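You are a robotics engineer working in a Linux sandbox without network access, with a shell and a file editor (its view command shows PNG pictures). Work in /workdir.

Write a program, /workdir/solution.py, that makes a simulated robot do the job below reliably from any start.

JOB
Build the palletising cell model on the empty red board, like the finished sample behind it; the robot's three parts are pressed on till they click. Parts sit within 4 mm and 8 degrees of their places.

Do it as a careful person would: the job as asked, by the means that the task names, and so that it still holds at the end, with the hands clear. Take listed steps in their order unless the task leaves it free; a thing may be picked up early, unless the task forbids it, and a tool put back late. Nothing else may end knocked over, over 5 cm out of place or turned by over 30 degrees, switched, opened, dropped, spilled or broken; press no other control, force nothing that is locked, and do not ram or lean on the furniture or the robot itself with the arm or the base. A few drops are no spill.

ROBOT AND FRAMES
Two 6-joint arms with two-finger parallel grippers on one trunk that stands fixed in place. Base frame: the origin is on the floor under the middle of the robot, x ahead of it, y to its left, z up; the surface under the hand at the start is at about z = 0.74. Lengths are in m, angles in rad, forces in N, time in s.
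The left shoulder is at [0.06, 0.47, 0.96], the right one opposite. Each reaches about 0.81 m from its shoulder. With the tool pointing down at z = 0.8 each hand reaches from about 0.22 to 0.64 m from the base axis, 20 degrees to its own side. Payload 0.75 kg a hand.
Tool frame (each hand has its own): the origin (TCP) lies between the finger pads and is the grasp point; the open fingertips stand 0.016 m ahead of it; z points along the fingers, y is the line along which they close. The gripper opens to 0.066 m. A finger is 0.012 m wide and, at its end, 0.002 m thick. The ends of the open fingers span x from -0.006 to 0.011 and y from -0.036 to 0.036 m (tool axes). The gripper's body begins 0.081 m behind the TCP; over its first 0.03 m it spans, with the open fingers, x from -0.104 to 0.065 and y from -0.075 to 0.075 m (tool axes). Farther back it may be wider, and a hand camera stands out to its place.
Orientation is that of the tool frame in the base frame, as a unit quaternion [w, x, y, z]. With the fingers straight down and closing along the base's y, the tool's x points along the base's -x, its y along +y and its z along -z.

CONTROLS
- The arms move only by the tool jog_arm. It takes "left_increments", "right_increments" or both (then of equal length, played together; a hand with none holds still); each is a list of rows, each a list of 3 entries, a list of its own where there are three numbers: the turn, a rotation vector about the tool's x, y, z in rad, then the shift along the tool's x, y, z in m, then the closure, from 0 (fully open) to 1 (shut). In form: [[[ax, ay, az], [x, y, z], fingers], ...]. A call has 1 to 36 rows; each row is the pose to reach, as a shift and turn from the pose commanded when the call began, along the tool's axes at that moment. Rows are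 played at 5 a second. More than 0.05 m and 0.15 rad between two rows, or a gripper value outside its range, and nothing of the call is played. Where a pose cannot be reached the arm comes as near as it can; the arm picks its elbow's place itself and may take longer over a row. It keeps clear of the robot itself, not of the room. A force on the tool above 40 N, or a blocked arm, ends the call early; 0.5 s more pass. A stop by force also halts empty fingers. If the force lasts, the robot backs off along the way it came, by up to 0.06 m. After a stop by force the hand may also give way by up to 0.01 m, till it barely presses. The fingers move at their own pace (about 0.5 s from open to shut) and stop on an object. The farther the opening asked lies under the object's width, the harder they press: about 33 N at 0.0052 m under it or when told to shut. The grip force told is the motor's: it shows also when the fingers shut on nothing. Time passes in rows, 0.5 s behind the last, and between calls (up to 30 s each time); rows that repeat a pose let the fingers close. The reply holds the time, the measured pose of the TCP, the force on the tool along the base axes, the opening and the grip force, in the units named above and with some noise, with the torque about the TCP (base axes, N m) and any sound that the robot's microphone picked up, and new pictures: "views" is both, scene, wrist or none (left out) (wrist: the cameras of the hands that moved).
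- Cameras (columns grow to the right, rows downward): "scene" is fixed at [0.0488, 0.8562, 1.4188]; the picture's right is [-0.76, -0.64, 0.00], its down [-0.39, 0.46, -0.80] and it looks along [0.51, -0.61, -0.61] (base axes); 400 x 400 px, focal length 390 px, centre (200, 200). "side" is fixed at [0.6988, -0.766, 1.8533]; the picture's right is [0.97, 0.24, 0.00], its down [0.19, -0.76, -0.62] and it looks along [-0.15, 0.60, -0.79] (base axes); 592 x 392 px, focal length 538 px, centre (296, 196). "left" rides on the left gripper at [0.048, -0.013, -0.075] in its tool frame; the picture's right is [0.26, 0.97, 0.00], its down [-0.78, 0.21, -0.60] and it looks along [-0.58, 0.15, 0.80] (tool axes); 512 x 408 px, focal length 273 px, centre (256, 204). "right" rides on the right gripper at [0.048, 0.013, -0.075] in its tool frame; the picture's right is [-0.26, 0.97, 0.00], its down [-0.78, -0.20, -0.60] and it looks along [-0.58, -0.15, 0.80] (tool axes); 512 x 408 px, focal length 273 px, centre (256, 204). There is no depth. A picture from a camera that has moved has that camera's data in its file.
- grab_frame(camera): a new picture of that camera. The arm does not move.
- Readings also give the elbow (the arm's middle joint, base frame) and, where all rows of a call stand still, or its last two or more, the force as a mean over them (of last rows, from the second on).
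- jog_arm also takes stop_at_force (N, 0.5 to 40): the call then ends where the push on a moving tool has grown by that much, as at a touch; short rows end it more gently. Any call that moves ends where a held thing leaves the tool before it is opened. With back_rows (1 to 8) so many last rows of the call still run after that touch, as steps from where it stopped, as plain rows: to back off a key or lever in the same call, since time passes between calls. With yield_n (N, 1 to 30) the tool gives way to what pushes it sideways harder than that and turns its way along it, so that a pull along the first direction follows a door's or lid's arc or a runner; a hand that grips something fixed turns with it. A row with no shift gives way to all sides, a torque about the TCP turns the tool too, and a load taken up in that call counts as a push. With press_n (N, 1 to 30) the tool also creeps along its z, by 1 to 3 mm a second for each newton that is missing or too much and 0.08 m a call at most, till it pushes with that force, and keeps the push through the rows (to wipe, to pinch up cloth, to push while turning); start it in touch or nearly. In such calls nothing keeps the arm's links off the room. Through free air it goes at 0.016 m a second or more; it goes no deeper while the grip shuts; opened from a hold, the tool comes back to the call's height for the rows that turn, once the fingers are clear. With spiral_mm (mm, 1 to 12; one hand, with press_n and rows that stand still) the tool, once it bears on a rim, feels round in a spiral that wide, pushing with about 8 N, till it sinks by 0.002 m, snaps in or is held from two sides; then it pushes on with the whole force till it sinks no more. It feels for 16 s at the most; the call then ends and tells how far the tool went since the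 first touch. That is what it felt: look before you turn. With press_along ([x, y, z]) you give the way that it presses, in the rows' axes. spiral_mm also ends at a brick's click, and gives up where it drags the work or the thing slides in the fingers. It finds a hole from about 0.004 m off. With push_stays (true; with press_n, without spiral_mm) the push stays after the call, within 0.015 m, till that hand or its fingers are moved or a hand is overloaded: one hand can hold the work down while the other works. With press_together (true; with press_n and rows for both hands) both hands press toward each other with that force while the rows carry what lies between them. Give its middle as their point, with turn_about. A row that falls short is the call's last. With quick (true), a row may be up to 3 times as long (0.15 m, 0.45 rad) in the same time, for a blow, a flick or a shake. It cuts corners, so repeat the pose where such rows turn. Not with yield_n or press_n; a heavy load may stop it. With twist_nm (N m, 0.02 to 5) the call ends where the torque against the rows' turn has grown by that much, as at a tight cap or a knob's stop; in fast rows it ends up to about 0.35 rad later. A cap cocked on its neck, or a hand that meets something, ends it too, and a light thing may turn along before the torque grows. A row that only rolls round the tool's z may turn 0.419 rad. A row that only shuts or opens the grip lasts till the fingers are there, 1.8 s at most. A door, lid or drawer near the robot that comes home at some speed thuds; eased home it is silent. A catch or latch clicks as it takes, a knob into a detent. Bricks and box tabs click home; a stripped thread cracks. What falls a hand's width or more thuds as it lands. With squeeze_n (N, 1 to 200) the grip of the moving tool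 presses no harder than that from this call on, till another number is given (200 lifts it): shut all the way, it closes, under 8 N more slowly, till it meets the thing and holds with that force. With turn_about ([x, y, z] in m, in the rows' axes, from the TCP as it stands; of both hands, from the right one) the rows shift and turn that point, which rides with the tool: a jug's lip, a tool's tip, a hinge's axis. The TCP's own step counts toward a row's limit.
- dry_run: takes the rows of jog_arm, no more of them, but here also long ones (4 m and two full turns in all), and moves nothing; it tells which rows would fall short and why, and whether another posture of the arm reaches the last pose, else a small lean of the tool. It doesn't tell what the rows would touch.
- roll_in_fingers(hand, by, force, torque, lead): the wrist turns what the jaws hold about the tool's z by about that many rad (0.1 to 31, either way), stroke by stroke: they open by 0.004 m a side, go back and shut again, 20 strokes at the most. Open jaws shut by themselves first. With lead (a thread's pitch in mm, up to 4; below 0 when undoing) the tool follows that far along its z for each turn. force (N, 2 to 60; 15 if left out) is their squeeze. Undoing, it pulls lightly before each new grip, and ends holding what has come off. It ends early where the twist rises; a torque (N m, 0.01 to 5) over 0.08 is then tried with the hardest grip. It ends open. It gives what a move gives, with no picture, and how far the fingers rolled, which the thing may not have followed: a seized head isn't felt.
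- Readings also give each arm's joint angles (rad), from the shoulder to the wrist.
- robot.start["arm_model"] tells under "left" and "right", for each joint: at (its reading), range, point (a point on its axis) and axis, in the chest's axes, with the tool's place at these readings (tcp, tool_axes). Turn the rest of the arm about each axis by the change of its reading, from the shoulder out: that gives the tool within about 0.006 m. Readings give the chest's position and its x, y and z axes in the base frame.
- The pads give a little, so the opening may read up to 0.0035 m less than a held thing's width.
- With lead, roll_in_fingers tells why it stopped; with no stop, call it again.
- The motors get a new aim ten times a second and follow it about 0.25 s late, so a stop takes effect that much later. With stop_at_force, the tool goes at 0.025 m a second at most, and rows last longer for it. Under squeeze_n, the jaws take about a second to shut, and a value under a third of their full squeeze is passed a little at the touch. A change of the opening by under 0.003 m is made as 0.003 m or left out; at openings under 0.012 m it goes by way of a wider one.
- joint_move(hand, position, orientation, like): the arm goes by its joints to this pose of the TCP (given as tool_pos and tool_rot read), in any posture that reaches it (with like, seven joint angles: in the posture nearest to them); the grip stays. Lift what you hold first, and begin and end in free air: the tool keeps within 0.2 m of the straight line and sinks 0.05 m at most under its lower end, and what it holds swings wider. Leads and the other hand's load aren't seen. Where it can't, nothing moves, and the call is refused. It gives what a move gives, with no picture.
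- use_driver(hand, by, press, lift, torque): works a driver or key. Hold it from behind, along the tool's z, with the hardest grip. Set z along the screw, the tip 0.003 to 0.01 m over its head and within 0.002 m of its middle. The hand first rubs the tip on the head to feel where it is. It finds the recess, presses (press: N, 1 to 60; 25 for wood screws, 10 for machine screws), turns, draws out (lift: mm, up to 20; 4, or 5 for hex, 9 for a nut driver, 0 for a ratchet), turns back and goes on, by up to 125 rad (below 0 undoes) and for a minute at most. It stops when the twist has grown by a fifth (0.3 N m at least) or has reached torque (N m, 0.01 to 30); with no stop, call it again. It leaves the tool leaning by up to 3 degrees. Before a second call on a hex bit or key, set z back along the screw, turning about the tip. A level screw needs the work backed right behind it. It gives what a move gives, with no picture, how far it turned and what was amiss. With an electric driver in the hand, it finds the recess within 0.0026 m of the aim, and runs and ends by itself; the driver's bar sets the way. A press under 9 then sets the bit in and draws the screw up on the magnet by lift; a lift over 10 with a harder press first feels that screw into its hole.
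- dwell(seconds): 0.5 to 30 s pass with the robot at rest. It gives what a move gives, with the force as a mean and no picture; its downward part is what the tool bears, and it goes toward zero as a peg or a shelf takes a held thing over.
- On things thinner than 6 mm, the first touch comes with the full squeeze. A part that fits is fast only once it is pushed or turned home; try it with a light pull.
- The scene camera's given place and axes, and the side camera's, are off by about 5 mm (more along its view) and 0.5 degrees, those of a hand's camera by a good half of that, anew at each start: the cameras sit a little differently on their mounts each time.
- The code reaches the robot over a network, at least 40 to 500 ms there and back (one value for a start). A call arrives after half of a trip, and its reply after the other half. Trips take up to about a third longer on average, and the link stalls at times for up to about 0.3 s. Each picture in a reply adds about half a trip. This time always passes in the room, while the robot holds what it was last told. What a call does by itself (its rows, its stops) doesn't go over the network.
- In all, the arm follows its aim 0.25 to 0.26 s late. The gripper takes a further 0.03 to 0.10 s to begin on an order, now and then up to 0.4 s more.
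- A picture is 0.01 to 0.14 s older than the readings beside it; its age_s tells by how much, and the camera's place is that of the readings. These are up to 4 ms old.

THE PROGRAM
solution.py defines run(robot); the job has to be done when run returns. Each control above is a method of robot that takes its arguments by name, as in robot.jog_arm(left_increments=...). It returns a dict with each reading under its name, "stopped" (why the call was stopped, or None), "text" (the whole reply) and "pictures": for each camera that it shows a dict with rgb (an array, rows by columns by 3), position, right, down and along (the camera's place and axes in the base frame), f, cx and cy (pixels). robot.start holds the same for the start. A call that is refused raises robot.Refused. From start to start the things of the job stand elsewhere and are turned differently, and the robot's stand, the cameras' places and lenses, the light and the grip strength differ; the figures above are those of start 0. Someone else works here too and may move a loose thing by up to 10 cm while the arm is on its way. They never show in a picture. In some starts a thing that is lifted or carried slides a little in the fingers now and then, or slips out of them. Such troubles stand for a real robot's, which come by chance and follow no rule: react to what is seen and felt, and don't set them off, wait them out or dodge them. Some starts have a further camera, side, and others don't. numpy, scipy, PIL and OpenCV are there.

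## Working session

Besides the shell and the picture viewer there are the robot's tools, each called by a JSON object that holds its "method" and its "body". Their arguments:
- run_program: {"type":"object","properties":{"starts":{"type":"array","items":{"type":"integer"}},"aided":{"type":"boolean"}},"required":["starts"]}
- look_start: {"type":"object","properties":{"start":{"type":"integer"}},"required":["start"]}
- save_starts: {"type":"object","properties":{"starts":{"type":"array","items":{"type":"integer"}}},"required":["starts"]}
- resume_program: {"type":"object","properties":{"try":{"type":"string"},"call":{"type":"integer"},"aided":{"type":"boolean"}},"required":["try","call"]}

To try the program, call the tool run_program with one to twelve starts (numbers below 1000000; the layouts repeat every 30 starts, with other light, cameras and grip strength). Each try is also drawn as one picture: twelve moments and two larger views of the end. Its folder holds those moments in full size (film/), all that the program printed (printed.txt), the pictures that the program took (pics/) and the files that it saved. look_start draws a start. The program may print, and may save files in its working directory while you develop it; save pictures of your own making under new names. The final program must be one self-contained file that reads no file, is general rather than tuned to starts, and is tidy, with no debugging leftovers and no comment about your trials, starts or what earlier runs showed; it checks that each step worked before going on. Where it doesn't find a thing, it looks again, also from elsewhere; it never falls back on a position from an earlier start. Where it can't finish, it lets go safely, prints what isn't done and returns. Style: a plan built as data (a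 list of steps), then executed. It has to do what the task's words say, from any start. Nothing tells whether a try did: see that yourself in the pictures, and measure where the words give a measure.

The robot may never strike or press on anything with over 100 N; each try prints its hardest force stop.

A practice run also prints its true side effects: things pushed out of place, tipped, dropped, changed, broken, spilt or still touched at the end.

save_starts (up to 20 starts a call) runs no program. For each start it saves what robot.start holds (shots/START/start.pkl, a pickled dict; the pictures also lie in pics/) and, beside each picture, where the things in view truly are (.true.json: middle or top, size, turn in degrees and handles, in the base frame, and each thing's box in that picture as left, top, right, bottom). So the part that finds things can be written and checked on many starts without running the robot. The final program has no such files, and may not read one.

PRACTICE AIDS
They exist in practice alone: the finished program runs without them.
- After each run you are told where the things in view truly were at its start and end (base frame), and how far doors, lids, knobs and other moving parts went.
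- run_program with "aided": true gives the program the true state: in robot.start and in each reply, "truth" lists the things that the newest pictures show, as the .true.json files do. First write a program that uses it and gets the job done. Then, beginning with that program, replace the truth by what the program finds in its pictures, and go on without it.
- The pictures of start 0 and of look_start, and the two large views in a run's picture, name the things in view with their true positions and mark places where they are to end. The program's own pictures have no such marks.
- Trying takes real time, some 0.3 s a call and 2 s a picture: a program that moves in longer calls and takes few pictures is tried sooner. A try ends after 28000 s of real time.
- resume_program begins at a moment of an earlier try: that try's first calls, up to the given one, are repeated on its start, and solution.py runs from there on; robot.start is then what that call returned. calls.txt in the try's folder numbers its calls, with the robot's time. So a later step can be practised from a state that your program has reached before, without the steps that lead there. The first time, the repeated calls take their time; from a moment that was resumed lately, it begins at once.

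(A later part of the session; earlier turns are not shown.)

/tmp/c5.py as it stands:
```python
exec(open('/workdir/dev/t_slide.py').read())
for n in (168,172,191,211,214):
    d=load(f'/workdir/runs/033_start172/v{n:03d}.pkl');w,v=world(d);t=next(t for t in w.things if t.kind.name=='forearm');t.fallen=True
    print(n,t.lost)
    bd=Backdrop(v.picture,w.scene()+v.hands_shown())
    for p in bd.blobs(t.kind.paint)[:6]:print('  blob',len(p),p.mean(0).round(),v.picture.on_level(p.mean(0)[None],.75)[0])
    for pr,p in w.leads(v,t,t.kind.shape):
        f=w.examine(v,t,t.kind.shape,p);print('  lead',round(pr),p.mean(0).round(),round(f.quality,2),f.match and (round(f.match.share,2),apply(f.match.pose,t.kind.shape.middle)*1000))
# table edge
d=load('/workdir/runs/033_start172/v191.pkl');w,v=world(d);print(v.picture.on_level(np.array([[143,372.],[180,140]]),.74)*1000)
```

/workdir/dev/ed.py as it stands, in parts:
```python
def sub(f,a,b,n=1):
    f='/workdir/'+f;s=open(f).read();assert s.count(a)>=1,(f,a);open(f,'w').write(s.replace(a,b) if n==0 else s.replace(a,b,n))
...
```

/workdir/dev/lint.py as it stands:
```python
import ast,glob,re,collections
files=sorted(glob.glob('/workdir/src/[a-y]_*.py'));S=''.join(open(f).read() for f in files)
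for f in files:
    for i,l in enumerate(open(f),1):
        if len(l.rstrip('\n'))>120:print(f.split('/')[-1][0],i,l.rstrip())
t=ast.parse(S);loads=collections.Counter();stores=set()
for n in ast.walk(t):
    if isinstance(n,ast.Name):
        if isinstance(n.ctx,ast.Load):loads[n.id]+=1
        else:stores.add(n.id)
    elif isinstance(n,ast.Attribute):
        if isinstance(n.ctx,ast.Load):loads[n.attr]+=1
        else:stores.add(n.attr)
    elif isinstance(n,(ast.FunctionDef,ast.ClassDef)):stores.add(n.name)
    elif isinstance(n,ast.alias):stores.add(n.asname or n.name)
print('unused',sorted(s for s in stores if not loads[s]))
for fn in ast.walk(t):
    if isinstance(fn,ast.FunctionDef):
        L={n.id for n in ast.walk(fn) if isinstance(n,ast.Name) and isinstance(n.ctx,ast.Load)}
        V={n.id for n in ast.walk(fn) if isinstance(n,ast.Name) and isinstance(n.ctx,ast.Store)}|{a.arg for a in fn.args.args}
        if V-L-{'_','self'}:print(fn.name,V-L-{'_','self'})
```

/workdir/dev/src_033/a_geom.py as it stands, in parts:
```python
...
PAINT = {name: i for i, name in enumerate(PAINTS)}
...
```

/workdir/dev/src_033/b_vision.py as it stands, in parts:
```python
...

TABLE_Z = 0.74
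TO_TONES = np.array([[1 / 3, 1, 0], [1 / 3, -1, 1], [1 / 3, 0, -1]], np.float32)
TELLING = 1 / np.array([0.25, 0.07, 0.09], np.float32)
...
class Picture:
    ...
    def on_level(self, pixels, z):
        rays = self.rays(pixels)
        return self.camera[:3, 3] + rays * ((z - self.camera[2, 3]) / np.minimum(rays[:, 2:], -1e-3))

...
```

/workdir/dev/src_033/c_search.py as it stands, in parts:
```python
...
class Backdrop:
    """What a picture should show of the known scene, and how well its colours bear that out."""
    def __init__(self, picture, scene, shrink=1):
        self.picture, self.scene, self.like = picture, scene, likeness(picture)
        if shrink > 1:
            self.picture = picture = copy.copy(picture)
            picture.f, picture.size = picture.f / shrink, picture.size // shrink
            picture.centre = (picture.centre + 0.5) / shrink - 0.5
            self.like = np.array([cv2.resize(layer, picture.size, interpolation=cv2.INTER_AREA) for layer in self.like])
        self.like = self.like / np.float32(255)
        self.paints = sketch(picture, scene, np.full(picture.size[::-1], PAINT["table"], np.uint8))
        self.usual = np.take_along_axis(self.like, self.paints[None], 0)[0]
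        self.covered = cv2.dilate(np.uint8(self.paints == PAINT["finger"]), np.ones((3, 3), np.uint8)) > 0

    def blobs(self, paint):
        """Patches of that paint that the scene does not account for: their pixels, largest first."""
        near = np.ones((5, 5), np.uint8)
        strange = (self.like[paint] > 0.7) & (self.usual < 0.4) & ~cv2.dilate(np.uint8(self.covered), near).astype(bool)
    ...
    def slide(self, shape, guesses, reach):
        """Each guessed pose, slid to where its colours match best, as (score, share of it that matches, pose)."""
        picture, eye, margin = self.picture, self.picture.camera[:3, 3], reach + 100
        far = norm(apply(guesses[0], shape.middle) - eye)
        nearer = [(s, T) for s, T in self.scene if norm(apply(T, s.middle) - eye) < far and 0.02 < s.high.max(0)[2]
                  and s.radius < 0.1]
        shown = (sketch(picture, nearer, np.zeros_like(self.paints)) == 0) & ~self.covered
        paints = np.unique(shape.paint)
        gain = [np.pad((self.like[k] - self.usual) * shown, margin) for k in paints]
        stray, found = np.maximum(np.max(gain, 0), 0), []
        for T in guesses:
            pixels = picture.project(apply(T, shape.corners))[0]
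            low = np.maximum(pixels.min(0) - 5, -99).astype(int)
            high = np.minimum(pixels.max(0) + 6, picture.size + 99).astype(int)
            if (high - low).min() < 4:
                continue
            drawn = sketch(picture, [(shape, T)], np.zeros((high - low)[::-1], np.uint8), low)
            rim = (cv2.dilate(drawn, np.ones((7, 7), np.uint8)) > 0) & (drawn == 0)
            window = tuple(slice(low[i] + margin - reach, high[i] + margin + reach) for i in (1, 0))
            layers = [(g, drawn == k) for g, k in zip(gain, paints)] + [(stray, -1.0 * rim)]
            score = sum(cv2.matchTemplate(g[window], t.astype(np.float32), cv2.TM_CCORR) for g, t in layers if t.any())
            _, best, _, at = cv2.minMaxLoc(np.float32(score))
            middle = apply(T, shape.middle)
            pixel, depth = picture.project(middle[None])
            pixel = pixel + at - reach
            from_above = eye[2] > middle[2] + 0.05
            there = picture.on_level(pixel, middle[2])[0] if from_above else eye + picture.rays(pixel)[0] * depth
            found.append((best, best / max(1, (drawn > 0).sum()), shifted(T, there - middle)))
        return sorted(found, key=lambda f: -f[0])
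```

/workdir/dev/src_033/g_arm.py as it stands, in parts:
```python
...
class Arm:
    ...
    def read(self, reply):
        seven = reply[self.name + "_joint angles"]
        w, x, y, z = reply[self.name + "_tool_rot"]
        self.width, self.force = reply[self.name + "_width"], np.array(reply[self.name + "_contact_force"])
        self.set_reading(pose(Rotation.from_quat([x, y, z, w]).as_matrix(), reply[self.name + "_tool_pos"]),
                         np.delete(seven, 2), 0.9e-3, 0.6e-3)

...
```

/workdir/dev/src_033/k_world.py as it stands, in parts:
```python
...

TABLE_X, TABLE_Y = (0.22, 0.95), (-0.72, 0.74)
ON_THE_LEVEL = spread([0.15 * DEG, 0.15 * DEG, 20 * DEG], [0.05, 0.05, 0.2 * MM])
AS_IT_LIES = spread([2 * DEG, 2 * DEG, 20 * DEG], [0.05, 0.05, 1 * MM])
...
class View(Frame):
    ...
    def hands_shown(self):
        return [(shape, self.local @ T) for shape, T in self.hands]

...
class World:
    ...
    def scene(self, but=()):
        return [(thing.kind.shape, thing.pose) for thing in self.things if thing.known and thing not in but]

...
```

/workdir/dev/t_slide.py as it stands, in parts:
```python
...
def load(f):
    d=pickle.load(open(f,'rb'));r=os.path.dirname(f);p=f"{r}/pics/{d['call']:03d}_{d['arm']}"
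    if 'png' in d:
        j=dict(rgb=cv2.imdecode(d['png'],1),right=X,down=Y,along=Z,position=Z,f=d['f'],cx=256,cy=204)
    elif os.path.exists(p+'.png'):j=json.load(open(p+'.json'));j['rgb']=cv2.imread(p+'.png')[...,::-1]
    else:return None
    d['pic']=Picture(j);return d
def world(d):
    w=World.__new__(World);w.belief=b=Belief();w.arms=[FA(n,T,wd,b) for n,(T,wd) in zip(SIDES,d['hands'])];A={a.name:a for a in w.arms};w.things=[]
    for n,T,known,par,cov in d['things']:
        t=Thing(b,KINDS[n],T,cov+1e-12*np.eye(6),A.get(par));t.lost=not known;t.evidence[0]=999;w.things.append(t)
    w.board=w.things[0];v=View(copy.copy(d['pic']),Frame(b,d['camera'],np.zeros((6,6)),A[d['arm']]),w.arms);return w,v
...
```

```bash
cd /workdir && grep -l "left the tool" runs/0[23]*/log.txt | tr '\n' ' '; echo; ls -d runs/0[23]*_start* | wc -l; cat runs/03[23]*/printed.txt | sed 's/^[^:]*: //; s/the [a-z ]* does not lie as/X does not lie as/' | cut -c1-70 | sort | uniq -c | sort -rn; for r in runs/03[23]*; do echo -n "$(basename $r | cut -d_ -f2): "; grep -E "lower " $r/log.txt | awk '{for(i=1;i<=NF;i++) if($i=="lower"){k=$(i+1)}; c[k]++} END{printf "n=%d ",NR; for(k in c) if((k=="wheel"&&c[k]>5)||(k=="post"||k=="fence")&&c[k]>3||(k!="wheel"&&k!="post"&&k!="fence"&&c[k]>1)) printf "%s:%d ",k,c[k]; print ""}'; done
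```

```text
runs/023_start67/log.txt runs/026_start116/log.txt runs/031_start143/log.txt runs/033_start172/log.txt 
77
     22 The model is built.
     10 X does not lie as it seemed to
      3 that is out of the arm's reach
      3 stopped (left hand): the force on the tool passed its limit at 40 N (t
      2 there is no free way for the arm
      1 there is nothing between the fingers
      1 there is no room to take the forearm that way
      1 there is no room to take the fence that way
      1 the arm did not get there
start147: n=18 base:2 
start150: n=18 base:2 
start151: n=17 
start156: n=18 cabinet:2 
start159: n=19 base:2 upper:2 
start160: n=19 pallet:3 
start162: n=17 
start164: n=20 fence:4 base:2 post:4 
start165: n=17 
start167: n=17 
start173: n=18 base:2 
start152: n=18 forearm:2 
start153: n=19 cabinet:2 wheel:6 
start154: n=22 fence:7 base:2 
start155: n=20 cabinet:2 base:2 wheel:6 
start157: n=20 cabinet:2 wheel:7 
start158: n=19 fence:5 
start161: n=19 cabinet:2 wheel:6 
start163: n=19 cabinet:2 forearm:2 
start168: n=19 fence:4 base:2 
start170: n=23 wheel:8 pallet:2 upper:2 forearm:2 
start172: n=20 base:2 pallet:2 forearm:2 
```

```bash
cd /workdir && for r in 033_start154 033_start158 032_start164 032_start160 033_start168; do echo == $r; grep -E "lower (fence|pallet|post)|holds .* False" runs/$r/log.txt | cut -c1-150 | awk '/False/{if(!shown)print prev; print; shown=1; nx=1; next} /lower/{ split($0,a,"sunk "); split(a[2],b,"/"); split(b[2],c," "); if(nx|| (c[1]>0 && b[1]<0.45*c[1])) {print; shown=1; nx=(b[1]<0.45*c[1])} else shown=0; prev=$0}'; done
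```

```text
== 033_start154
[516 1052s c97 w894]  lower fence sunk 2.2/10 doubt 0.86 from [-0.   0.  15.1] to [1.8 1.1 7.8] turn [ 0.1  0.1 -0.1] tilt 61
[531 1084s c100 w929]  lower fence sunk 8.8/10 doubt 0.81 from [-0.8 -0.1 13.9] to [0.5 0.2 1.2] turn [-0.1  0.2 -0.1] tilt 60
[739 1557s c138 w1319]  lower fence sunk 2.4/10 doubt 0.65 from [ 0.3  0.8 14.3] to [ 0.5 -1.7  7.6] turn [0.1 0.1 0.1] tilt 20
[748 1579s c142 w1353]  lower fence sunk 1.5/10 doubt 0.51 from [-0.2  0.6 14.3] to [ 1.3 -2.   8.5] turn [0.1 0.1 0.2] tilt 20
[760 1607s c146 w1384]  lower fence sunk 2.5/10 doubt 0.46 from [-0.1  0.2 14.8] to [ 1.1 -1.6  7.5] turn [-0.  -0.1  0.2] tilt 20
[779 1664s c152 w1440]  lower fence sunk 7.4/10 doubt 0.60 from [-0.9  0.  14.8] to [ 1.2 -0.5  2.6] turn [ 0.1  0.2 -0.1] tilt 20
== 033_start158
[548 1252s c111 w1043]  lower fence sunk 0.4/10 doubt 0.66 from [ 0.4  0.  14.3] to [ 2.1 -0.8  9.6] turn [-0.  -0.1  0. ] tilt 41
[564 1292s c115 w1077]  lower fence sunk 1.3/10 doubt 0.62 from [ 0.2  0.3 14.6] to [ 2.1 -0.3  8.7] turn [0.2 0.  0.2] tilt 41
[574 1317s c119 w1104]  lower fence sunk 7.8/10 doubt 0.52 from [-0.5 -0.2 14.8] to [ 0.9 -0.6  2.2] turn [-0.   0.1 -0.1] tilt 41
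== 032_start164
[169 326s c35 w298]  lower post sunk 0.1/14 doubt 0.62 from [ 1.1  0.8 17.4] to [ 2.9 -2.  13.9] turn [0.2 1.9 0. ] tilt 1
[188 363s c38 w331]  lower post sunk 14.1/14 doubt 0.78 from [-0.4  0.9 16.5] to [ 0.7  0.  -0.1] turn [0.2 2.1 0.1] tilt 2
[325 654s c68 w567]  lower pallet sunk 1.7/5 doubt 0.74 from [-0.3  0.3  8.6] to [1.1 1.7 3.3] turn [0.  0.1 0.1] tilt 20
[432 893s c79 w727]  lower fence sunk -0.4/10 doubt 0.76 from [-0.6 -0.7 14.8] to [ 2.5 -1.8 10.4] turn [ 0.1  0.2 -0.2] tilt 50
[444 917s c82 w751]  lower fence sunk 10.5/10 doubt 0.65 from [-0.4 -0.2 14.7] to [ 0.4 -0.1 -0.5] turn [-0.1  0.2  0.2] tilt 50
== 032_start160
[302 670s c69 w574]  lower pallet sunk -2.3/5 doubt 0.70 from [-0.5 -0.7  8.4] to [3.7 1.4 7.3] turn [-0.1  0.2  0.2] tilt 21
[313 696s c72 w599]  lower pallet sunk -1.1/5 doubt 0.75 from [-0.2  0.2  8.5] to [1.4 1.2 6.1] turn [ 0.1 -0.   0.3] tilt 19
[328 738s c76 w633]  lower pallet sunk 3.2/5 doubt 0.74 from [ 0.5 -0.2 10. ] to [0.7 0.  1.8] turn [-0.  -0.   0.2] tilt 19
== 033_start168
[687 1618s c139 w1341]  lower fence sunk 1.9/10 doubt 0.92 from [-0.6  0.2 13.1] to [1.  0.6 8.1] turn [ 0.1  0.  -0.1] tilt 40
[700 1646s c143 w1379]  lower fence sunk 8.2/10 doubt 0.96 from [-0.8  1.  12.8] to [-0.4 -0.8  1.8] turn [-0.1  0.1  0.3] tilt 40
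```

```bash
cd /workdir && export OMP_NUM_THREADS=1 OPENBLAS_NUM_THREADS=1 && cat > /tmp/c6.py <<'E'
exec(open('/workdir/dev/t_slide.py').read())
T=[]
for n in (168,191):
    d=load(f'/workdir/runs/033_start172/v{n:03d}.pkl');w,v=world(d);bd=Backdrop(v.picture,w.scene()+v.hands_shown())
    row=[v.picture.rgb[...,::-1]]+[cv2.cvtColor(np.uint8(255*x),8) for x in (bd.like[PAINT['cream']],bd.like[PAINT['black']],bd.usual)]
    T.append(np.hstack([r[:300,:300] for r in row]))
cv2.imwrite('/workdir/view/a.png',np.vstack(T))
E
python /tmp/c6.py
```

```text
(no output)
```

View /workdir/view/a.png

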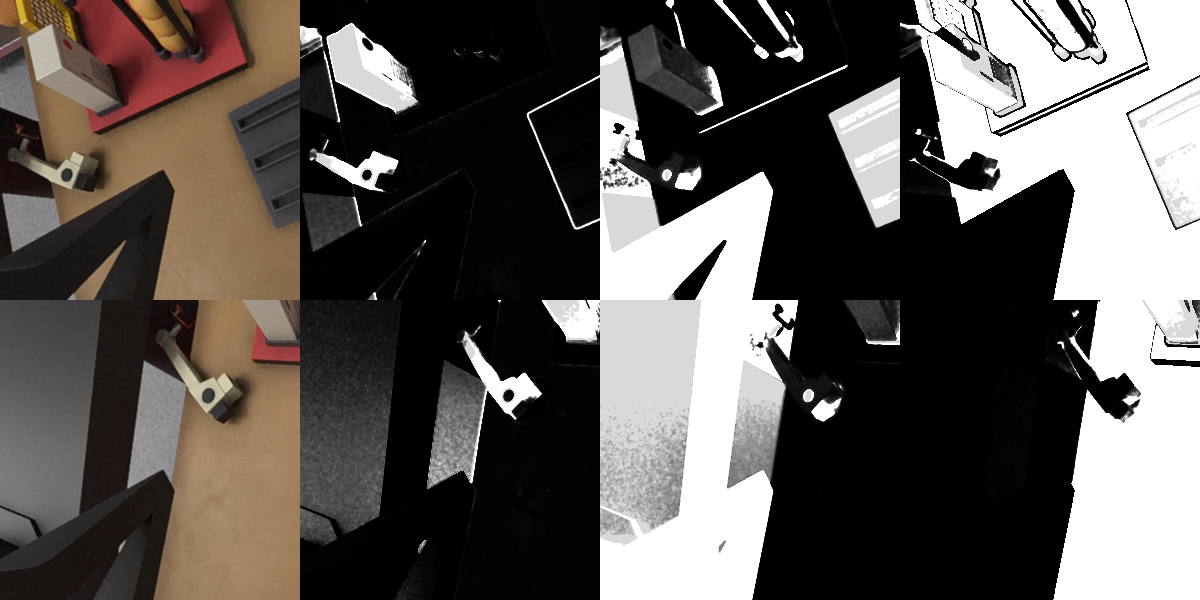

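```bash
cd /workdir && export OMP_NUM_THREADS=1 OPENBLAS_NUM_THREADS=1 && cat > /tmp/e6.py <<'E'
exec(open('/workdir/dev/ed.py').read())
sub('src/k_world.py','TABLE_X, TABLE_Y = (0.22, 0.95), (-0.72, 0.74)\n','')
sub('src/b_vision.py','TABLE_Z = 0.74\n','TABLE_X, TABLE_Y, TABLE_Z = (0.22, 0.95), (-0.72, 0.74), 0.74\n')
sub('src/c_search.py','''np.ones((3, 3), np.uint8)) > 0

''','''np.ones((3, 3), np.uint8)) > 0
        pixels = np.indices(picture.size).T
        self.past_edge = picture.on_level(pixels.reshape(-1, 2), TABLE_Z)[:, 0].reshape(pixels.shape[:2]) < TABLE_X[0]

''')
sub('src/c_search.py','stray, found = np.maximum(np.max(gain, 0), 0), []','stray, found = np.maximum(np.max(gain, 0), 0) * ~np.pad(self.past_edge, margin), []')
E
python /tmp/e6.py; python /tmp/c5.py; cat dev/t_find.py
```

```text
168 True
  blob 1306 [ 59. 168.] [ 0.25 -0.16  0.75]
  blob 213 [ 7. 34.] [0.2  0.07 0.75]
  blob 198 [56. 43.] [0.28 0.02 0.75]
  lead 337 [ 59. 168.] 0.52 (0.72, array([ 236.89, -145.7 ,  748.28]))
  lead 29 [ 7. 34.] 0.13 (0.3, array([233.71,  52.92, 754.31]))
  lead 59 [56. 43.] 0.12 (0.3, array([240.82,  52.84, 758.38]))
172 True
  blob 761 [108.  87.] [ 0.21 -0.15  0.75]
  blob 97 [306. 285.] [ 0.63 -0.09  0.75]
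  lead 70 [108.  87.] 0.16 (0.28, array([ 223.89, -128.92,  762.22]))
  lead 29 [306. 285.] 0 None
191 True
  blob 1601 [199.  80.] [ 0.24 -0.16  0.75]
  blob 66 [174. 160.] [ 0.23 -0.27  0.75]
  lead 341 [199.  80.] 0 None
211 True
  blob 287 [378. 269.] [ 0.2  -0.14  0.75]
  blob 117 [492.  37.] [ 0.49 -0.19  0.75]
  blob 54 [327. 403.] [-2.    0.09  0.75]
  blob 37 [162. 163.] [0.39 0.12 0.75]
  blob 35 [176. 180.] [0.36 0.11 0.75]
  lead 27 [378. 269.] 0 None
214 True
  blob 493 [211. 327.] [ 0.25 -0.16  0.75]
  lead 178 [211. 327.] 0.47 (0.75, array([ 237.37, -139.33,  747.14]))
[[ 222.   -594.08  740.  ]
 [ 222.51 -238.51  740.  ]]
exec(open('/workdir/dev/replay.py').read())
_e=World.examine
def ex(w,*a):
    f=_e(w,*a);w.finds.append(f);return f
World.examine=ex
for s in map(int,sys.argv[1:]):
    t0=time.time();w=survey(s);o=[]
    for t in w.things:
        if t.lost:
            w.finds=[];t1=time.time();ok=w.search(t,w.views);o.append(f"{t.kind.name[:3]}{'' if ok else '!!'}:"+'/'.join(f'{f.quality*100:.0f}' for f in w.finds)+(f'({time.time()-t1:.0f}s)' if time.time()-t1>3 else '')+(str((t.evidence-t.evidence[0]).round().astype(int)[1:]) if len(t.evidence)>1 else ''))
    L=truth(s);B=[T for k,T in L if k=='board'][0];C=B@inv(w.board.pose);e=[]
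    for k,T in L:
        c=[(norm(twist_between(T,C@t.pose)[3:]),min(norm(twist_between(T@u,C@t.pose)[:3]) for u in t.kind.spins)) for t in w.things if t.known and t.kind.name==k]
        d,a=min(c) if c else (9,9)
        if d>.004 or a>.06 and not KINDS[k].round:e.append(f'{k} {d*1000:.0f}mm {a/DEG:.0f}deg')
    print(s,f'{time.time()-t0:.0f}s',' '.join(o),'ERR',e,twist_between(B,w.board.pose)[2:5]*[1/DEG,1000,1000],flush=True)
    if 0:pickle.dump(([(t.kind.name,t.pose) for t in w.things if t.known],[a.calibration.state for a in w.arms]),open(f'/workdir/dev/lay_{s}.pkl','wb'))
```

```bash
cd /workdir && export OMP_NUM_THREADS=1 OPENBLAS_NUM_THREADS=1 && cat > /tmp/e7.py <<'E'
exec(open('/workdir/dev/ed.py').read())
sub('src/c_search.py','''        gain = [np.pad((self.like[k] - self.usual) * shown, margin) for k in paints]''','''        weight = shown * np.where(self.past_edge, 0.4, 1)
        gain = [np.pad(np.float32((self.like[k] - self.usual) * weight), margin) for k in paints]''')
E
python /tmp/e7.py; python /tmp/c5.py | grep -v blob; (python dev/t_find.py 30 32 33 35 36 41 > /tmp/f1.txt 2>&1 &); python dev/t_find.py 44 46 52 54 59 2>&1 | cut -c1-260; sleep 20; cut -c1-260 /tmp/f1.txt
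```

```text
168 True
  lead 337 [ 59. 168.] 0.45 (0.72, array([ 236.79, -145.65,  748.18]))
  lead 29 [ 7. 34.] 0.04 (0.25, array([236.37,  53.44, 758.7 ]))
  lead 59 [56. 43.] 0.02 (0.3, array([241.02,  55.25, 752.  ]))
172 True
  lead 70 [108.  87.] 0.12 (0.34, array([ 224.44, -132.59,  753.95]))
  lead 29 [306. 285.] 0 None
191 True
  lead 341 [199.  80.] 0.45 (0.75, array([ 238.5 , -146.59,  749.01]))
211 True
  lead 27 [378. 269.] 0 None
214 True
  lead 178 [211. 327.] 0.47 (0.75, array([ 237.27, -139.06,  747.06]))
[[ 222.   -594.08  740.  ]
 [ 222.51 -238.51  740.  ]]
44 16s boa:73 sam:27/38/0/23/42/0(4s) fen:75 rod:0/3/65/0/0/29/29/7 whe:56/59/56/52/56/70 whe:54/59/54/52/64/63/57/37 whe:58/58/56/62/57/37/36 whe:60/59/55/57/37/38 whe:59/54/56 for:70 upp:82 cab:7/82[-27] pal:83 bas:73[-64 -66 -58] ERR [] [ -2.19  -2.81 -17.6
46 17s boa:63/59/71(3s) sam:42/13/47/29/45/20(5s) fen:66/74 rod:4/4/69 whe:42/59/56/64/61/53/60/60 whe:44/57/61/50/60/60/60/56 whe:43/53/60/60/57/61/54/67 whe:43/54/63/58/49/0/0 whe:41/52/50/0/0 for:73 upp:78 cab:56/86[-36] pal:85 bas:75[-73 -66 -50] ERR [] [ 
52 18s boa:68 sam:0/51/26/24/16/0/14(5s) fen:57/64/39/46/64/61/41/46 rod:51/9/0/49/19/3/0/14(3s) whe:58/52/38/65/57/64/52/61 whe:58/52/37/60/64/51/61/52 whe:55/37/60/49/52/55/9/59 whe:56/38/48/55/9 whe:53/9 for:74 upp:86 cab:80[-16] pal:0/0/66/79 bas:67/71[-24
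54 18s boa:67/51/69 sam:0/38/51/18/18/19/0/25(6s) fen:62/44/44/68 rod:9/0/5/73 whe:44/64/42/67/71 whe:45/44/69 whe:45/43/53/54/63/10/51/51 whe:50/53/51/10/50/50 whe:43/55/10/49 for:1/68 upp:79 cab:83[-226] pal:90 bas:70[-26 -51 -49] ERR [] [1.29 4.1  0.04]
59 22s boa:63/56/56/55/12/31/30/4(5s) sam:38/13/44/26/28/43(5s) fen:57/66/44/35/60/61/60/0 rod:7/65/61/0/6/0/63/11(3s) whe:33/51/66/52/57/42/53/41 whe:49/51/50/37/55/52/56/23 whe:51/49/39/53/22/55 whe:51/41/53/23 whe:38 for:19/69 upp:16/78 cab:90[-21] pal:83 b
30 17s boa:43/57/49/34/74(4s) sam:40/46/34/52/40(4s) fen:75 rod:69 whe:53/48/64/43/55/71 whe:56/53/65/41/55/56/46/47 whe:56/40/54/48/50/47 whe:56/51/48 whe:51 for:6/3/8/69 upp:80 cab:63/81[-46] pal:7/0/79 bas:74[-63 -83 -77] ERR [] [ 0.36 -9.73  1.97]
32 23s boa:62/61/57/63/33/13/22/7(5s) sam:41/0/44/18/24/45(4s) fen:64/62/62/64/64/60/55/38 rod:12/69 whe:47/55/55/66/50/65/56/61 whe:45/55/59/63/54/58/29/65 whe:55/58/55/57/51/55/59/61 whe:58/54/57/54/60/49/42/31 whe:56/59 for:59/0/65/5/0/0/47/11(4s) upp:17/86
33 24s boa:65/56/64/53/16/9/9/23(5s) sam:34/29/45/44/0/0/0(5s) fen:60/58/70 rod:10/66/0/0/20/24/0/48 whe:39/61/48/56/67/53/55/55 whe:38/61/49/56/53/54/57/69 whe:61/48/56/53/55/57/54/63 whe:52/55/53/56/55/29/0/0 whe:56/53/44/28/0 for:11/12/6/17/69(3s) upp:68 ca
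35 21s boa:17/57/61/62/15/18/28/22(5s) sam:34/33/44/45/0/0/0/0(6s) fen:66/48/67/67/54/67/65/48 rod:5/64/0/24/19/5/72 whe:45/65/68 whe:45/65/63/64/68/51/59/63 whe:46/65/64/54/60/66/50 whe:46/65/64/53/54 whe:44/53 for:69 upp:82 cab:87[-121] pal:81 bas:68/70[-19 
36 23s boa:63/65/53/59/16/14/12/7(5s) sam:33/31/40/38/0/0/0(5s) fen:58/49/70 rod:1/0/52/56/17/0/21/11 whe:32/55/54/57/52/50/45/61 whe:32/55/54/56/50/48/60/65 whe:32/55/54/58/50/61/42/47 whe:31/53/50/44/46/43/45/50 whe:34/47/49/49 for:0/4/0/52/64/62/62/9(5s) up
```

```bash
cd /workdir && ls && wc -l src/*.py && python dev/lint.py && diff -r dev/src_033 src
```

```text
__pycache__
dev
pics
runs
shots
solution.py
src
start0
view
   251 src/a_geom.py
   182 src/b_vision.py
   118 src/c_search.py
    93 src/d_models.py
   113 src/e_kinematics.py
   169 src/f_belief.py
   189 src/g_arm.py
   160 src/h_kinds.py
   145 src/i_room.py
   203 src/j_routes.py
   296 src/k_world.py
   151 src/l_mover.py
   138 src/m_scout.py
   309 src/n_hands.py
   215 src/o_builder.py
    11 src/p_run.py
  2743 total
unused ['_', 'run']
diff -r dev/src_033/b_vision.py src/b_vision.py
5c5
< TABLE_Z = 0.74
---
> TABLE_X, TABLE_Y, TABLE_Z = (0.22, 0.95), (-0.72, 0.74), 0.74
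diff -r dev/src_033/c_search.py src/c_search.py
73a74,75
>         pixels = np.indices(picture.size).T
>         self.past_edge = picture.on_level(pixels.reshape(-1, 2), TABLE_Z)[:, 0].reshape(pixels.shape[:2]) < TABLE_X[0]
95,96c97,99
<         gain = [np.pad((self.like[k] - self.usual) * shown, margin) for k in paints]
<         stray, found = np.maximum(np.max(gain, 0), 0), []
---
>         weight = shown * np.where(self.past_edge, 0.4, 1)
>         gain = [np.pad(np.float32((self.like[k] - self.usual) * weight), margin) for k in paints]
>         stray, found = np.maximum(np.max(gain, 0), 0) * ~np.pad(self.past_edge, margin), []
diff -r dev/src_033/k_world.py src/k_world.py
5d4
< TABLE_X, TABLE_Y = (0.22, 0.95), (-0.72, 0.74)
```

```bash
cd /workdir && cat src/[a-y]_*.py > solution.py && python -m py_compile solution.py && wc solution.py && sed -n 1,330p solution.py
```

```text
  2743  16604 137968 solution.py
"""Builds the palletising cell model on the red board, with both arms.

PLAN lists the steps as data, and Builder carries them out. The things are found by fitting their
shapes to the pictures of the hand cameras, which also tell how far the arms lie from their readings.
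"""
import contextlib
import copy
import functools
import itertools
import math
from collections import Counter, namedtuple

import cv2
import numpy as np
from scipy.linalg import block_diag
from scipy.spatial import ConvexHull
from scipy.spatial.transform import Rotation

MM = 0.001
DEG = math.pi / 180
X, Y, Z = np.eye(3)


class Trouble(Exception):
    """A move or a check did not work out; the step is taken up again from a new look."""


class Stuck(Exception):
    """There is no way to go on."""


# ---------------------------------------------------------------- poses

def rot(vector):
    return cv2.Rodrigues(np.asarray(vector, float))[0]


def rot_y(a):
    c, s = math.cos(a), math.sin(a)
    return np.array([[c, 0, s], [0, 1, 0], [-s, 0, c]])


def rot_z(a):
    c, s = math.cos(a), math.sin(a)
    return np.array([[c, -s, 0], [s, c, 0], [0, 0, 1]])


def rotvec(R):
    return Rotation.from_matrix(R).as_rotvec()


def pose(R=np.eye(3), p=(0, 0, 0)):
    T = np.eye(4)
    T[:3, :3], T[:3, 3] = R, p
    return T


def inv(T):
    return pose(T[:3, :3].T, -T[:3, :3].T @ T[:3, 3])


def apply(T, points):
    return points @ T[:3, :3].T + T[:3, 3]


def shifted(T, offset):
    return pose(T[:3, :3], T[:3, 3] + offset)


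def nudged(T, twist):
    """T turned about its own origin by twist[:3] and shifted by twist[3:], in base axes."""
    return pose(rot(twist[:3]) @ T[:3, :3], T[:3, 3] + twist[3:])


def turned_about(T, point, turn):
    return pose(rot(turn), point) @ shifted(T, -point)


def twist_between(A, B):
    return np.r_[rotvec(B[:3, :3] @ A[:3, :3].T), B[:3, 3] - A[:3, 3]]


def blend(A, B, t):
    return nudged(A, t * twist_between(A, B))


def unit(v):
    return v / (np.linalg.norm(v, axis=-1, keepdims=True) + 1e-12)


def norm(v):
    return float(np.linalg.norm(v))


def skew(v):
    return np.array([[0, -v[2], v[1]], [v[2], 0, -v[0]], [-v[1], v[0], 0]])


def turn_onto(a, b):
    """The smallest rotation that takes the direction a to b."""
    axis = np.cross(a, b)
    if norm(axis) < 1e-9:
        return np.eye(3) if a @ b > 0 else rot(math.pi * unit(np.cross(a, [0.6, 0.48, 0.64])))
    return rot(unit(axis) * math.atan2(norm(axis), a @ b))


# ---------------------------------------------------------------- shapes

# Brightness, redness and yellowness of each paint, counted from the table's: lit, shaded, and how much it varies.
PAINTS = {
    "unknown": ((0, 0, 0), (0, 0, 0), 0),
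    "finger": ((0, 0, 0), (0, 0, 0), 0),
    "table": ((0.05, 0, 0), (-0.7, 0, -0.03), 1),
    "red": ((-0.08, 0.65, -0.33), (-0.8, 0.58, -0.33), 2),
    "slate": ((-0.25, -0.21, -0.36), (-0.85, -0.19, -0.35), 1.2),
    "black": ((-0.7, -0.2, -0.34), (-1.6, -0.13, -0.29), 1.4),
    "cream": ((0.5, -0.16, -0.17), (-0.3, -0.11, -0.15), 1),
    "grey": ((0.48, -0.19, -0.24), (-0.35, -0.14, -0.19), 1),
    "cheese": ((0.34, -0.01, 0.06), (-0.35, 0.12, 0.3), 1.2),
    "yellow": ((0.1, -0.01, 0.72), (-0.85, 0.03, 0.85), 2.5),
    "white": ((0.55, -0.18, -0.3), (-0.2, -0.16, -0.27), 1),
    "green": ((0, -0.75, 0.35), (-0.5, -0.7, 0.3), 3),
    "amber": ((0.1, 0.17, 0.7), (-0.4, 0.25, 0.8), 2),
    "steel": ((0.4, -0.2, -0.33), (-0.5, -0.19, -0.33), 1.2),
}
PAINT = {name: i for i, name in enumerate(PAINTS)}


def ring(r, n=24):
    a = np.arange(n) * 2 * math.pi / n
    return r * np.c_[np.cos(a), np.sin(a)]


def oblong(x, y, key=0.0):
    """A rectangle's corners, anticlockwise; key cuts the corner at +x, -y."""
    x, y = x / 2, y / 2
    cut = [(x - key, -y), (x, key - y)] if key else [(x, -y)]
    return np.array([(x, y), (-x, y), (-x, -y)] + cut)


def grown(outline, by):
    along = unit(np.roll(outline, -1, 0) - outline)
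    out = np.c_[along[:, 1], -along[:, 0]]
    before = np.roll(out, 1, 0)
    return outline + by * (out + before) / (1 + (out * before).sum(1, keepdims=True))


def loft(*levels):
    return np.vstack([np.c_[outline, np.full(len(outline), z)] for outline, z in levels])


def prism(outline, z0, z1):
    return loft((outline, z0), (outline, z1))


def across(outline, half):
    """A prism along y whose outline is given in x and z."""
    return prism(np.asarray(outline, float), -half, half)[:, [0, 2, 1]]


def box(x0, x1, y0, y1, z0, z1):
    return np.array(list(itertools.product((x0, x1), (y0, y1), (z0, z1))), float)


def walls(inner, thick, z0, z1, lead, drop):
    """The wall round a hole, as convex pieces; its mouth at z1 has a lead-in."""
    outer = grown(inner, thick)
    levels = [(inner, z0), (outer, z0), (outer, z1), (grown(inner, lead), z1),
              (inner, z1 - math.copysign(drop, z1 - z0))]
    return [loft(*[(o[[i - 1, i]], z) for o, z in levels]) for i in range(len(inner))]


def painted(paint, pieces, at=(0, 0)):
    return [(paint, p + [at[0], at[1], 0]) for p in pieces]


class Shape:
    """A union of convex pieces, each given as a paint and corners in mm."""

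    def __init__(self, pieces):
        self.paint = np.array([PAINT[paint] for paint, _ in pieces])
        self.pieces = [corners * MM for _, corners in pieces]
        self.corners = np.vstack(self.pieces)
        stops = np.cumsum([len(corners) for corners in self.pieces])
        self.slices = [slice(stop - len(corners), stop) for stop, corners in zip(stops, self.pieces)]
        planes, edges, first = [], [], 0
        for k, corners in enumerate(self.pieces):
            hull = ConvexHull(corners)
            faces = hull.equations
            alike = np.abs(faces[:, None] - faces[None]).max(2) < 1e-6
            planes.append(faces[np.unique(alike.argmax(1))])
            for f, others in enumerate(hull.neighbors):
                for corner, g in enumerate(others):
                    if g > f and not alike[f, g]:
                        ends = np.delete(hull.simplices[f], corner) + first
                        edges.append([*ends, k, *faces[f, :3], *faces[g, :3]])
            first += len(corners)
        self.planes = planes
        edges = np.array(edges)
        self.ends, self.edge_piece = edges[:, :2].astype(int), edges[:, 2].astype(int)
        self.sides = edges[:, 3:].reshape(-1, 2, 3)
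        self.sharp = (self.sides[:, 0] * self.sides[:, 1]).sum(1) < math.cos(35 * DEG)
        self.low = np.array([c.min(0) for c in self.pieces])
        self.high = np.array([c.max(0) for c in self.pieces])
        self.middle = (self.corners.min(0) + self.corners.max(0)) / 2
        self.radius = np.linalg.norm(self.corners - self.middle, axis=1).max()

    def skin(self, spacing):
        """Points all over the surface, about that far apart."""
        points = []
        for corners in self.pieces:
            for a, b, c in corners[ConvexHull(corners).simplices]:
                n = math.ceil(2 * max(norm(b - a), norm(c - a), norm(c - b)) / spacing)
                i, j = np.tril_indices(n + 1)
                points.append(a + np.outer(i - j, b - a) / n + np.outer(j, c - a) / n)
        points = np.vstack(points)
        cells = np.round(points / spacing).astype(int)
        outer_first = np.argsort(-np.linalg.norm(points - self.middle, axis=1))
        return points[outer_first[np.unique(cells[outer_first], axis=0, return_index=True)[1]]]

    def cast(self, origin, rays):
        """Where rays from origin first meet the shape: depth, paint and surface normal."""
        depth, paint, normal = np.full(len(rays), np.inf), np.zeros(len(rays), int), np.zeros_like(rays)
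        to = (self.low + self.high) / 2 - origin
        reach = (to ** 2).sum(1) - ((self.high - self.low) ** 2).sum(1) / 4
        towards = unit(rays) @ to.T
        near = (reach < 0) | (towards > np.sqrt(np.maximum(reach, 0)))
        for k in np.flatnonzero(near.any(0)):
            i, planes = np.flatnonzero(near[:, k]), self.planes[k]
            rate = rays[i] @ planes[:, :3].T + 1e-15
            t = -(planes[:, :3] @ origin + planes[:, 3]) / rate
            entering = np.where(rate < 0, t, -np.inf)
            enter = entering.max(1)
            hit = (enter > 0) & (enter < np.where(rate > 0, t, np.inf).min(1)) & (enter < depth[i])
            i = i[hit]
            depth[i], paint[i], normal[i] = enter[hit], self.paint[k], planes[entering[hit].argmax(1), :3]
        return depth, paint, normal

    def distance(self, points, limit):
        """A lower bound of each point's distance from the shape (negative inside), up to limit."""
        out = np.full(len(points), limit)
        close = np.flatnonzero(((points - self.middle) ** 2).sum(1) < (self.radius + limit) ** 2)
        points = points[close]
        for planes, low, high in zip(self.planes, self.low, self.high):
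            apart = np.maximum(low - points, points - high).max(1)
            near = apart < limit
            if near.any():
                i = close[near]
                d = (points[near] @ planes[:, :3].T + planes[:, 3]).max(1)
                out[i] = np.minimum(out[i], np.maximum(d, apart[near]))
        return out


# ---------------------------------------------------------------- seeing edges

TABLE_X, TABLE_Y, TABLE_Z = (0.22, 0.95), (-0.72, 0.74), 0.74
TO_TONES = np.array([[1 / 3, 1, 0], [1 / 3, -1, 1], [1 / 3, 0, -1]], np.float32)
TELLING = 1 / np.array([0.25, 0.07, 0.09], np.float32)
PAINT_TONES = np.array([np.add(lit, shaded) / 2 for lit, shaded, _ in PAINTS.values()]) * TELLING
PAINT_TONES[PAINT["table"], 0] = 0
Outline = namedtuple("Outline", "points normals contrast weight due where")
Match = namedtuple("Match", "prior pose share count info pull")


class Picture:
    """One picture, with the camera's pose as it is believed to be."""

    def __init__(self, data):
        self.rgb = np.asarray(data["rgb"], np.uint8)
        axes = np.array([data["right"], data["down"], data["along"]], float).T
        self.camera = pose(Rotation.from_matrix(axes).as_matrix(), data["position"])
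        self.f = data["f"]
        self.centre = np.array([data["cx"], data["cy"]]) - 0.5
        self.size = np.array(self.rgb.shape[1::-1])

    def project(self, points):
        p = apply(inv(self.camera), points)
        return p[..., :2] / np.maximum(p[..., 2:], 1e-3) * self.f + self.centre, p[..., 2]

    def rays(self, pixels):
        return np.c_[(pixels - self.centre) / self.f, np.ones(len(pixels))] @ self.camera[:3, :3].T

    def on_level(self, pixels, z):
        rays = self.rays(pixels)
        return self.camera[:3, 3] + rays * ((z - self.camera[2, 3]) / np.minimum(rays[:, 2:], -1e-3))

    def inside(self, pixels, margin=3):
        return ((pixels >= margin) & (pixels <= self.size - 1 - margin)).all(-1)

    def sample(self, pixels, image):
        pixels = pixels.astype(np.float32)
        return cv2.remap(image, pixels[..., 0], pixels[..., 1], cv2.INTER_LINEAR, borderMode=cv2.BORDER_REPLICATE)

    def cast(self, pixels, scene):
        """What a scene of (shape, pose) shows at these pixels: depth, paint, normal, index."""
        rays, eye = self.rays(pixels), self.camera[:3, 3]
        paint = np.where(-rays[:, 2] * 0.7 > eye[2] - TABLE_Z, PAINT["table"], PAINT["unknown"])
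        depth, normal, index = np.full(len(rays), 9.0), np.tile(Z, (len(rays), 1)), np.full(len(rays), -1)
        for k, (shape, T) in enumerate(scene):
            d, p, n = shape.cast(apply(inv(T), eye), rays @ T[:3, :3])
            hit = d < depth
            depth[hit], paint[hit], normal[hit], index[hit] = d[hit], p[hit], n[hit] @ T[:3, :3].T, k
        return depth, paint, normal, index


def outline(picture, shape, T, others, step=3.0):
    """Points on the shape's edges that show in the picture, and the change of colour due there."""
    eye = apply(inv(T), picture.camera[:3, 3])
    a, b = shape.corners[shape.ends[:, 0]], shape.corners[shape.ends[:, 1]]
    facing = (shape.sides * (eye - a)[:, None]).sum(2) > 0
    (pa, za), (pb, zb) = picture.project(apply(T, a)), picture.project(apply(T, b))
    length = np.minimum(np.linalg.norm(pb - pa, axis=1), 900)
    used = ((facing[:, 0] != facing[:, 1]) | (shape.sharp & facing[:, 0])) & (np.maximum(za, zb) > 0.02)
    counts = np.where(used & (length > 0.7), np.maximum(1, np.round(length / step)), 0).astype(int)
    edge = np.repeat(np.arange(len(a)), counts)
    t = (np.arange(len(edge)) - np.repeat(np.cumsum(counts) - counts, counts) + 0.5) / counts[edge]
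    points = a[edge] + t[:, None] * (b - a)[edge]
    pixels, depth = picture.project(apply(T, points))
    along = unit(picture.project(apply(T, points + 1e-3 * (b - a)[edge]))[0] - pixels)
    keep = np.flatnonzero(picture.inside(pixels) & (depth > 0.02))
    normals = np.c_[along[:, 1], -along[:, 0]]
    scene = [(shape, T)] + list(others)

    def both_sides(offset):
        sides = pixels[keep] + offset * np.array([-1, 1])[:, None, None] * normals[keep]
        return [v.reshape(2, len(keep), *v.shape[1:]) for v in picture.cast(sides.reshape(-1, 2), scene)]

    d, paint, n, index = both_sides(0.03)
    gap = np.abs(d - depth[keep])
    apart = (paint[0] != paint[1]) | ((n[0] * n[1]).sum(1) < math.cos(35 * DEG)) | (gap.max(0) > 6 * MM)
```

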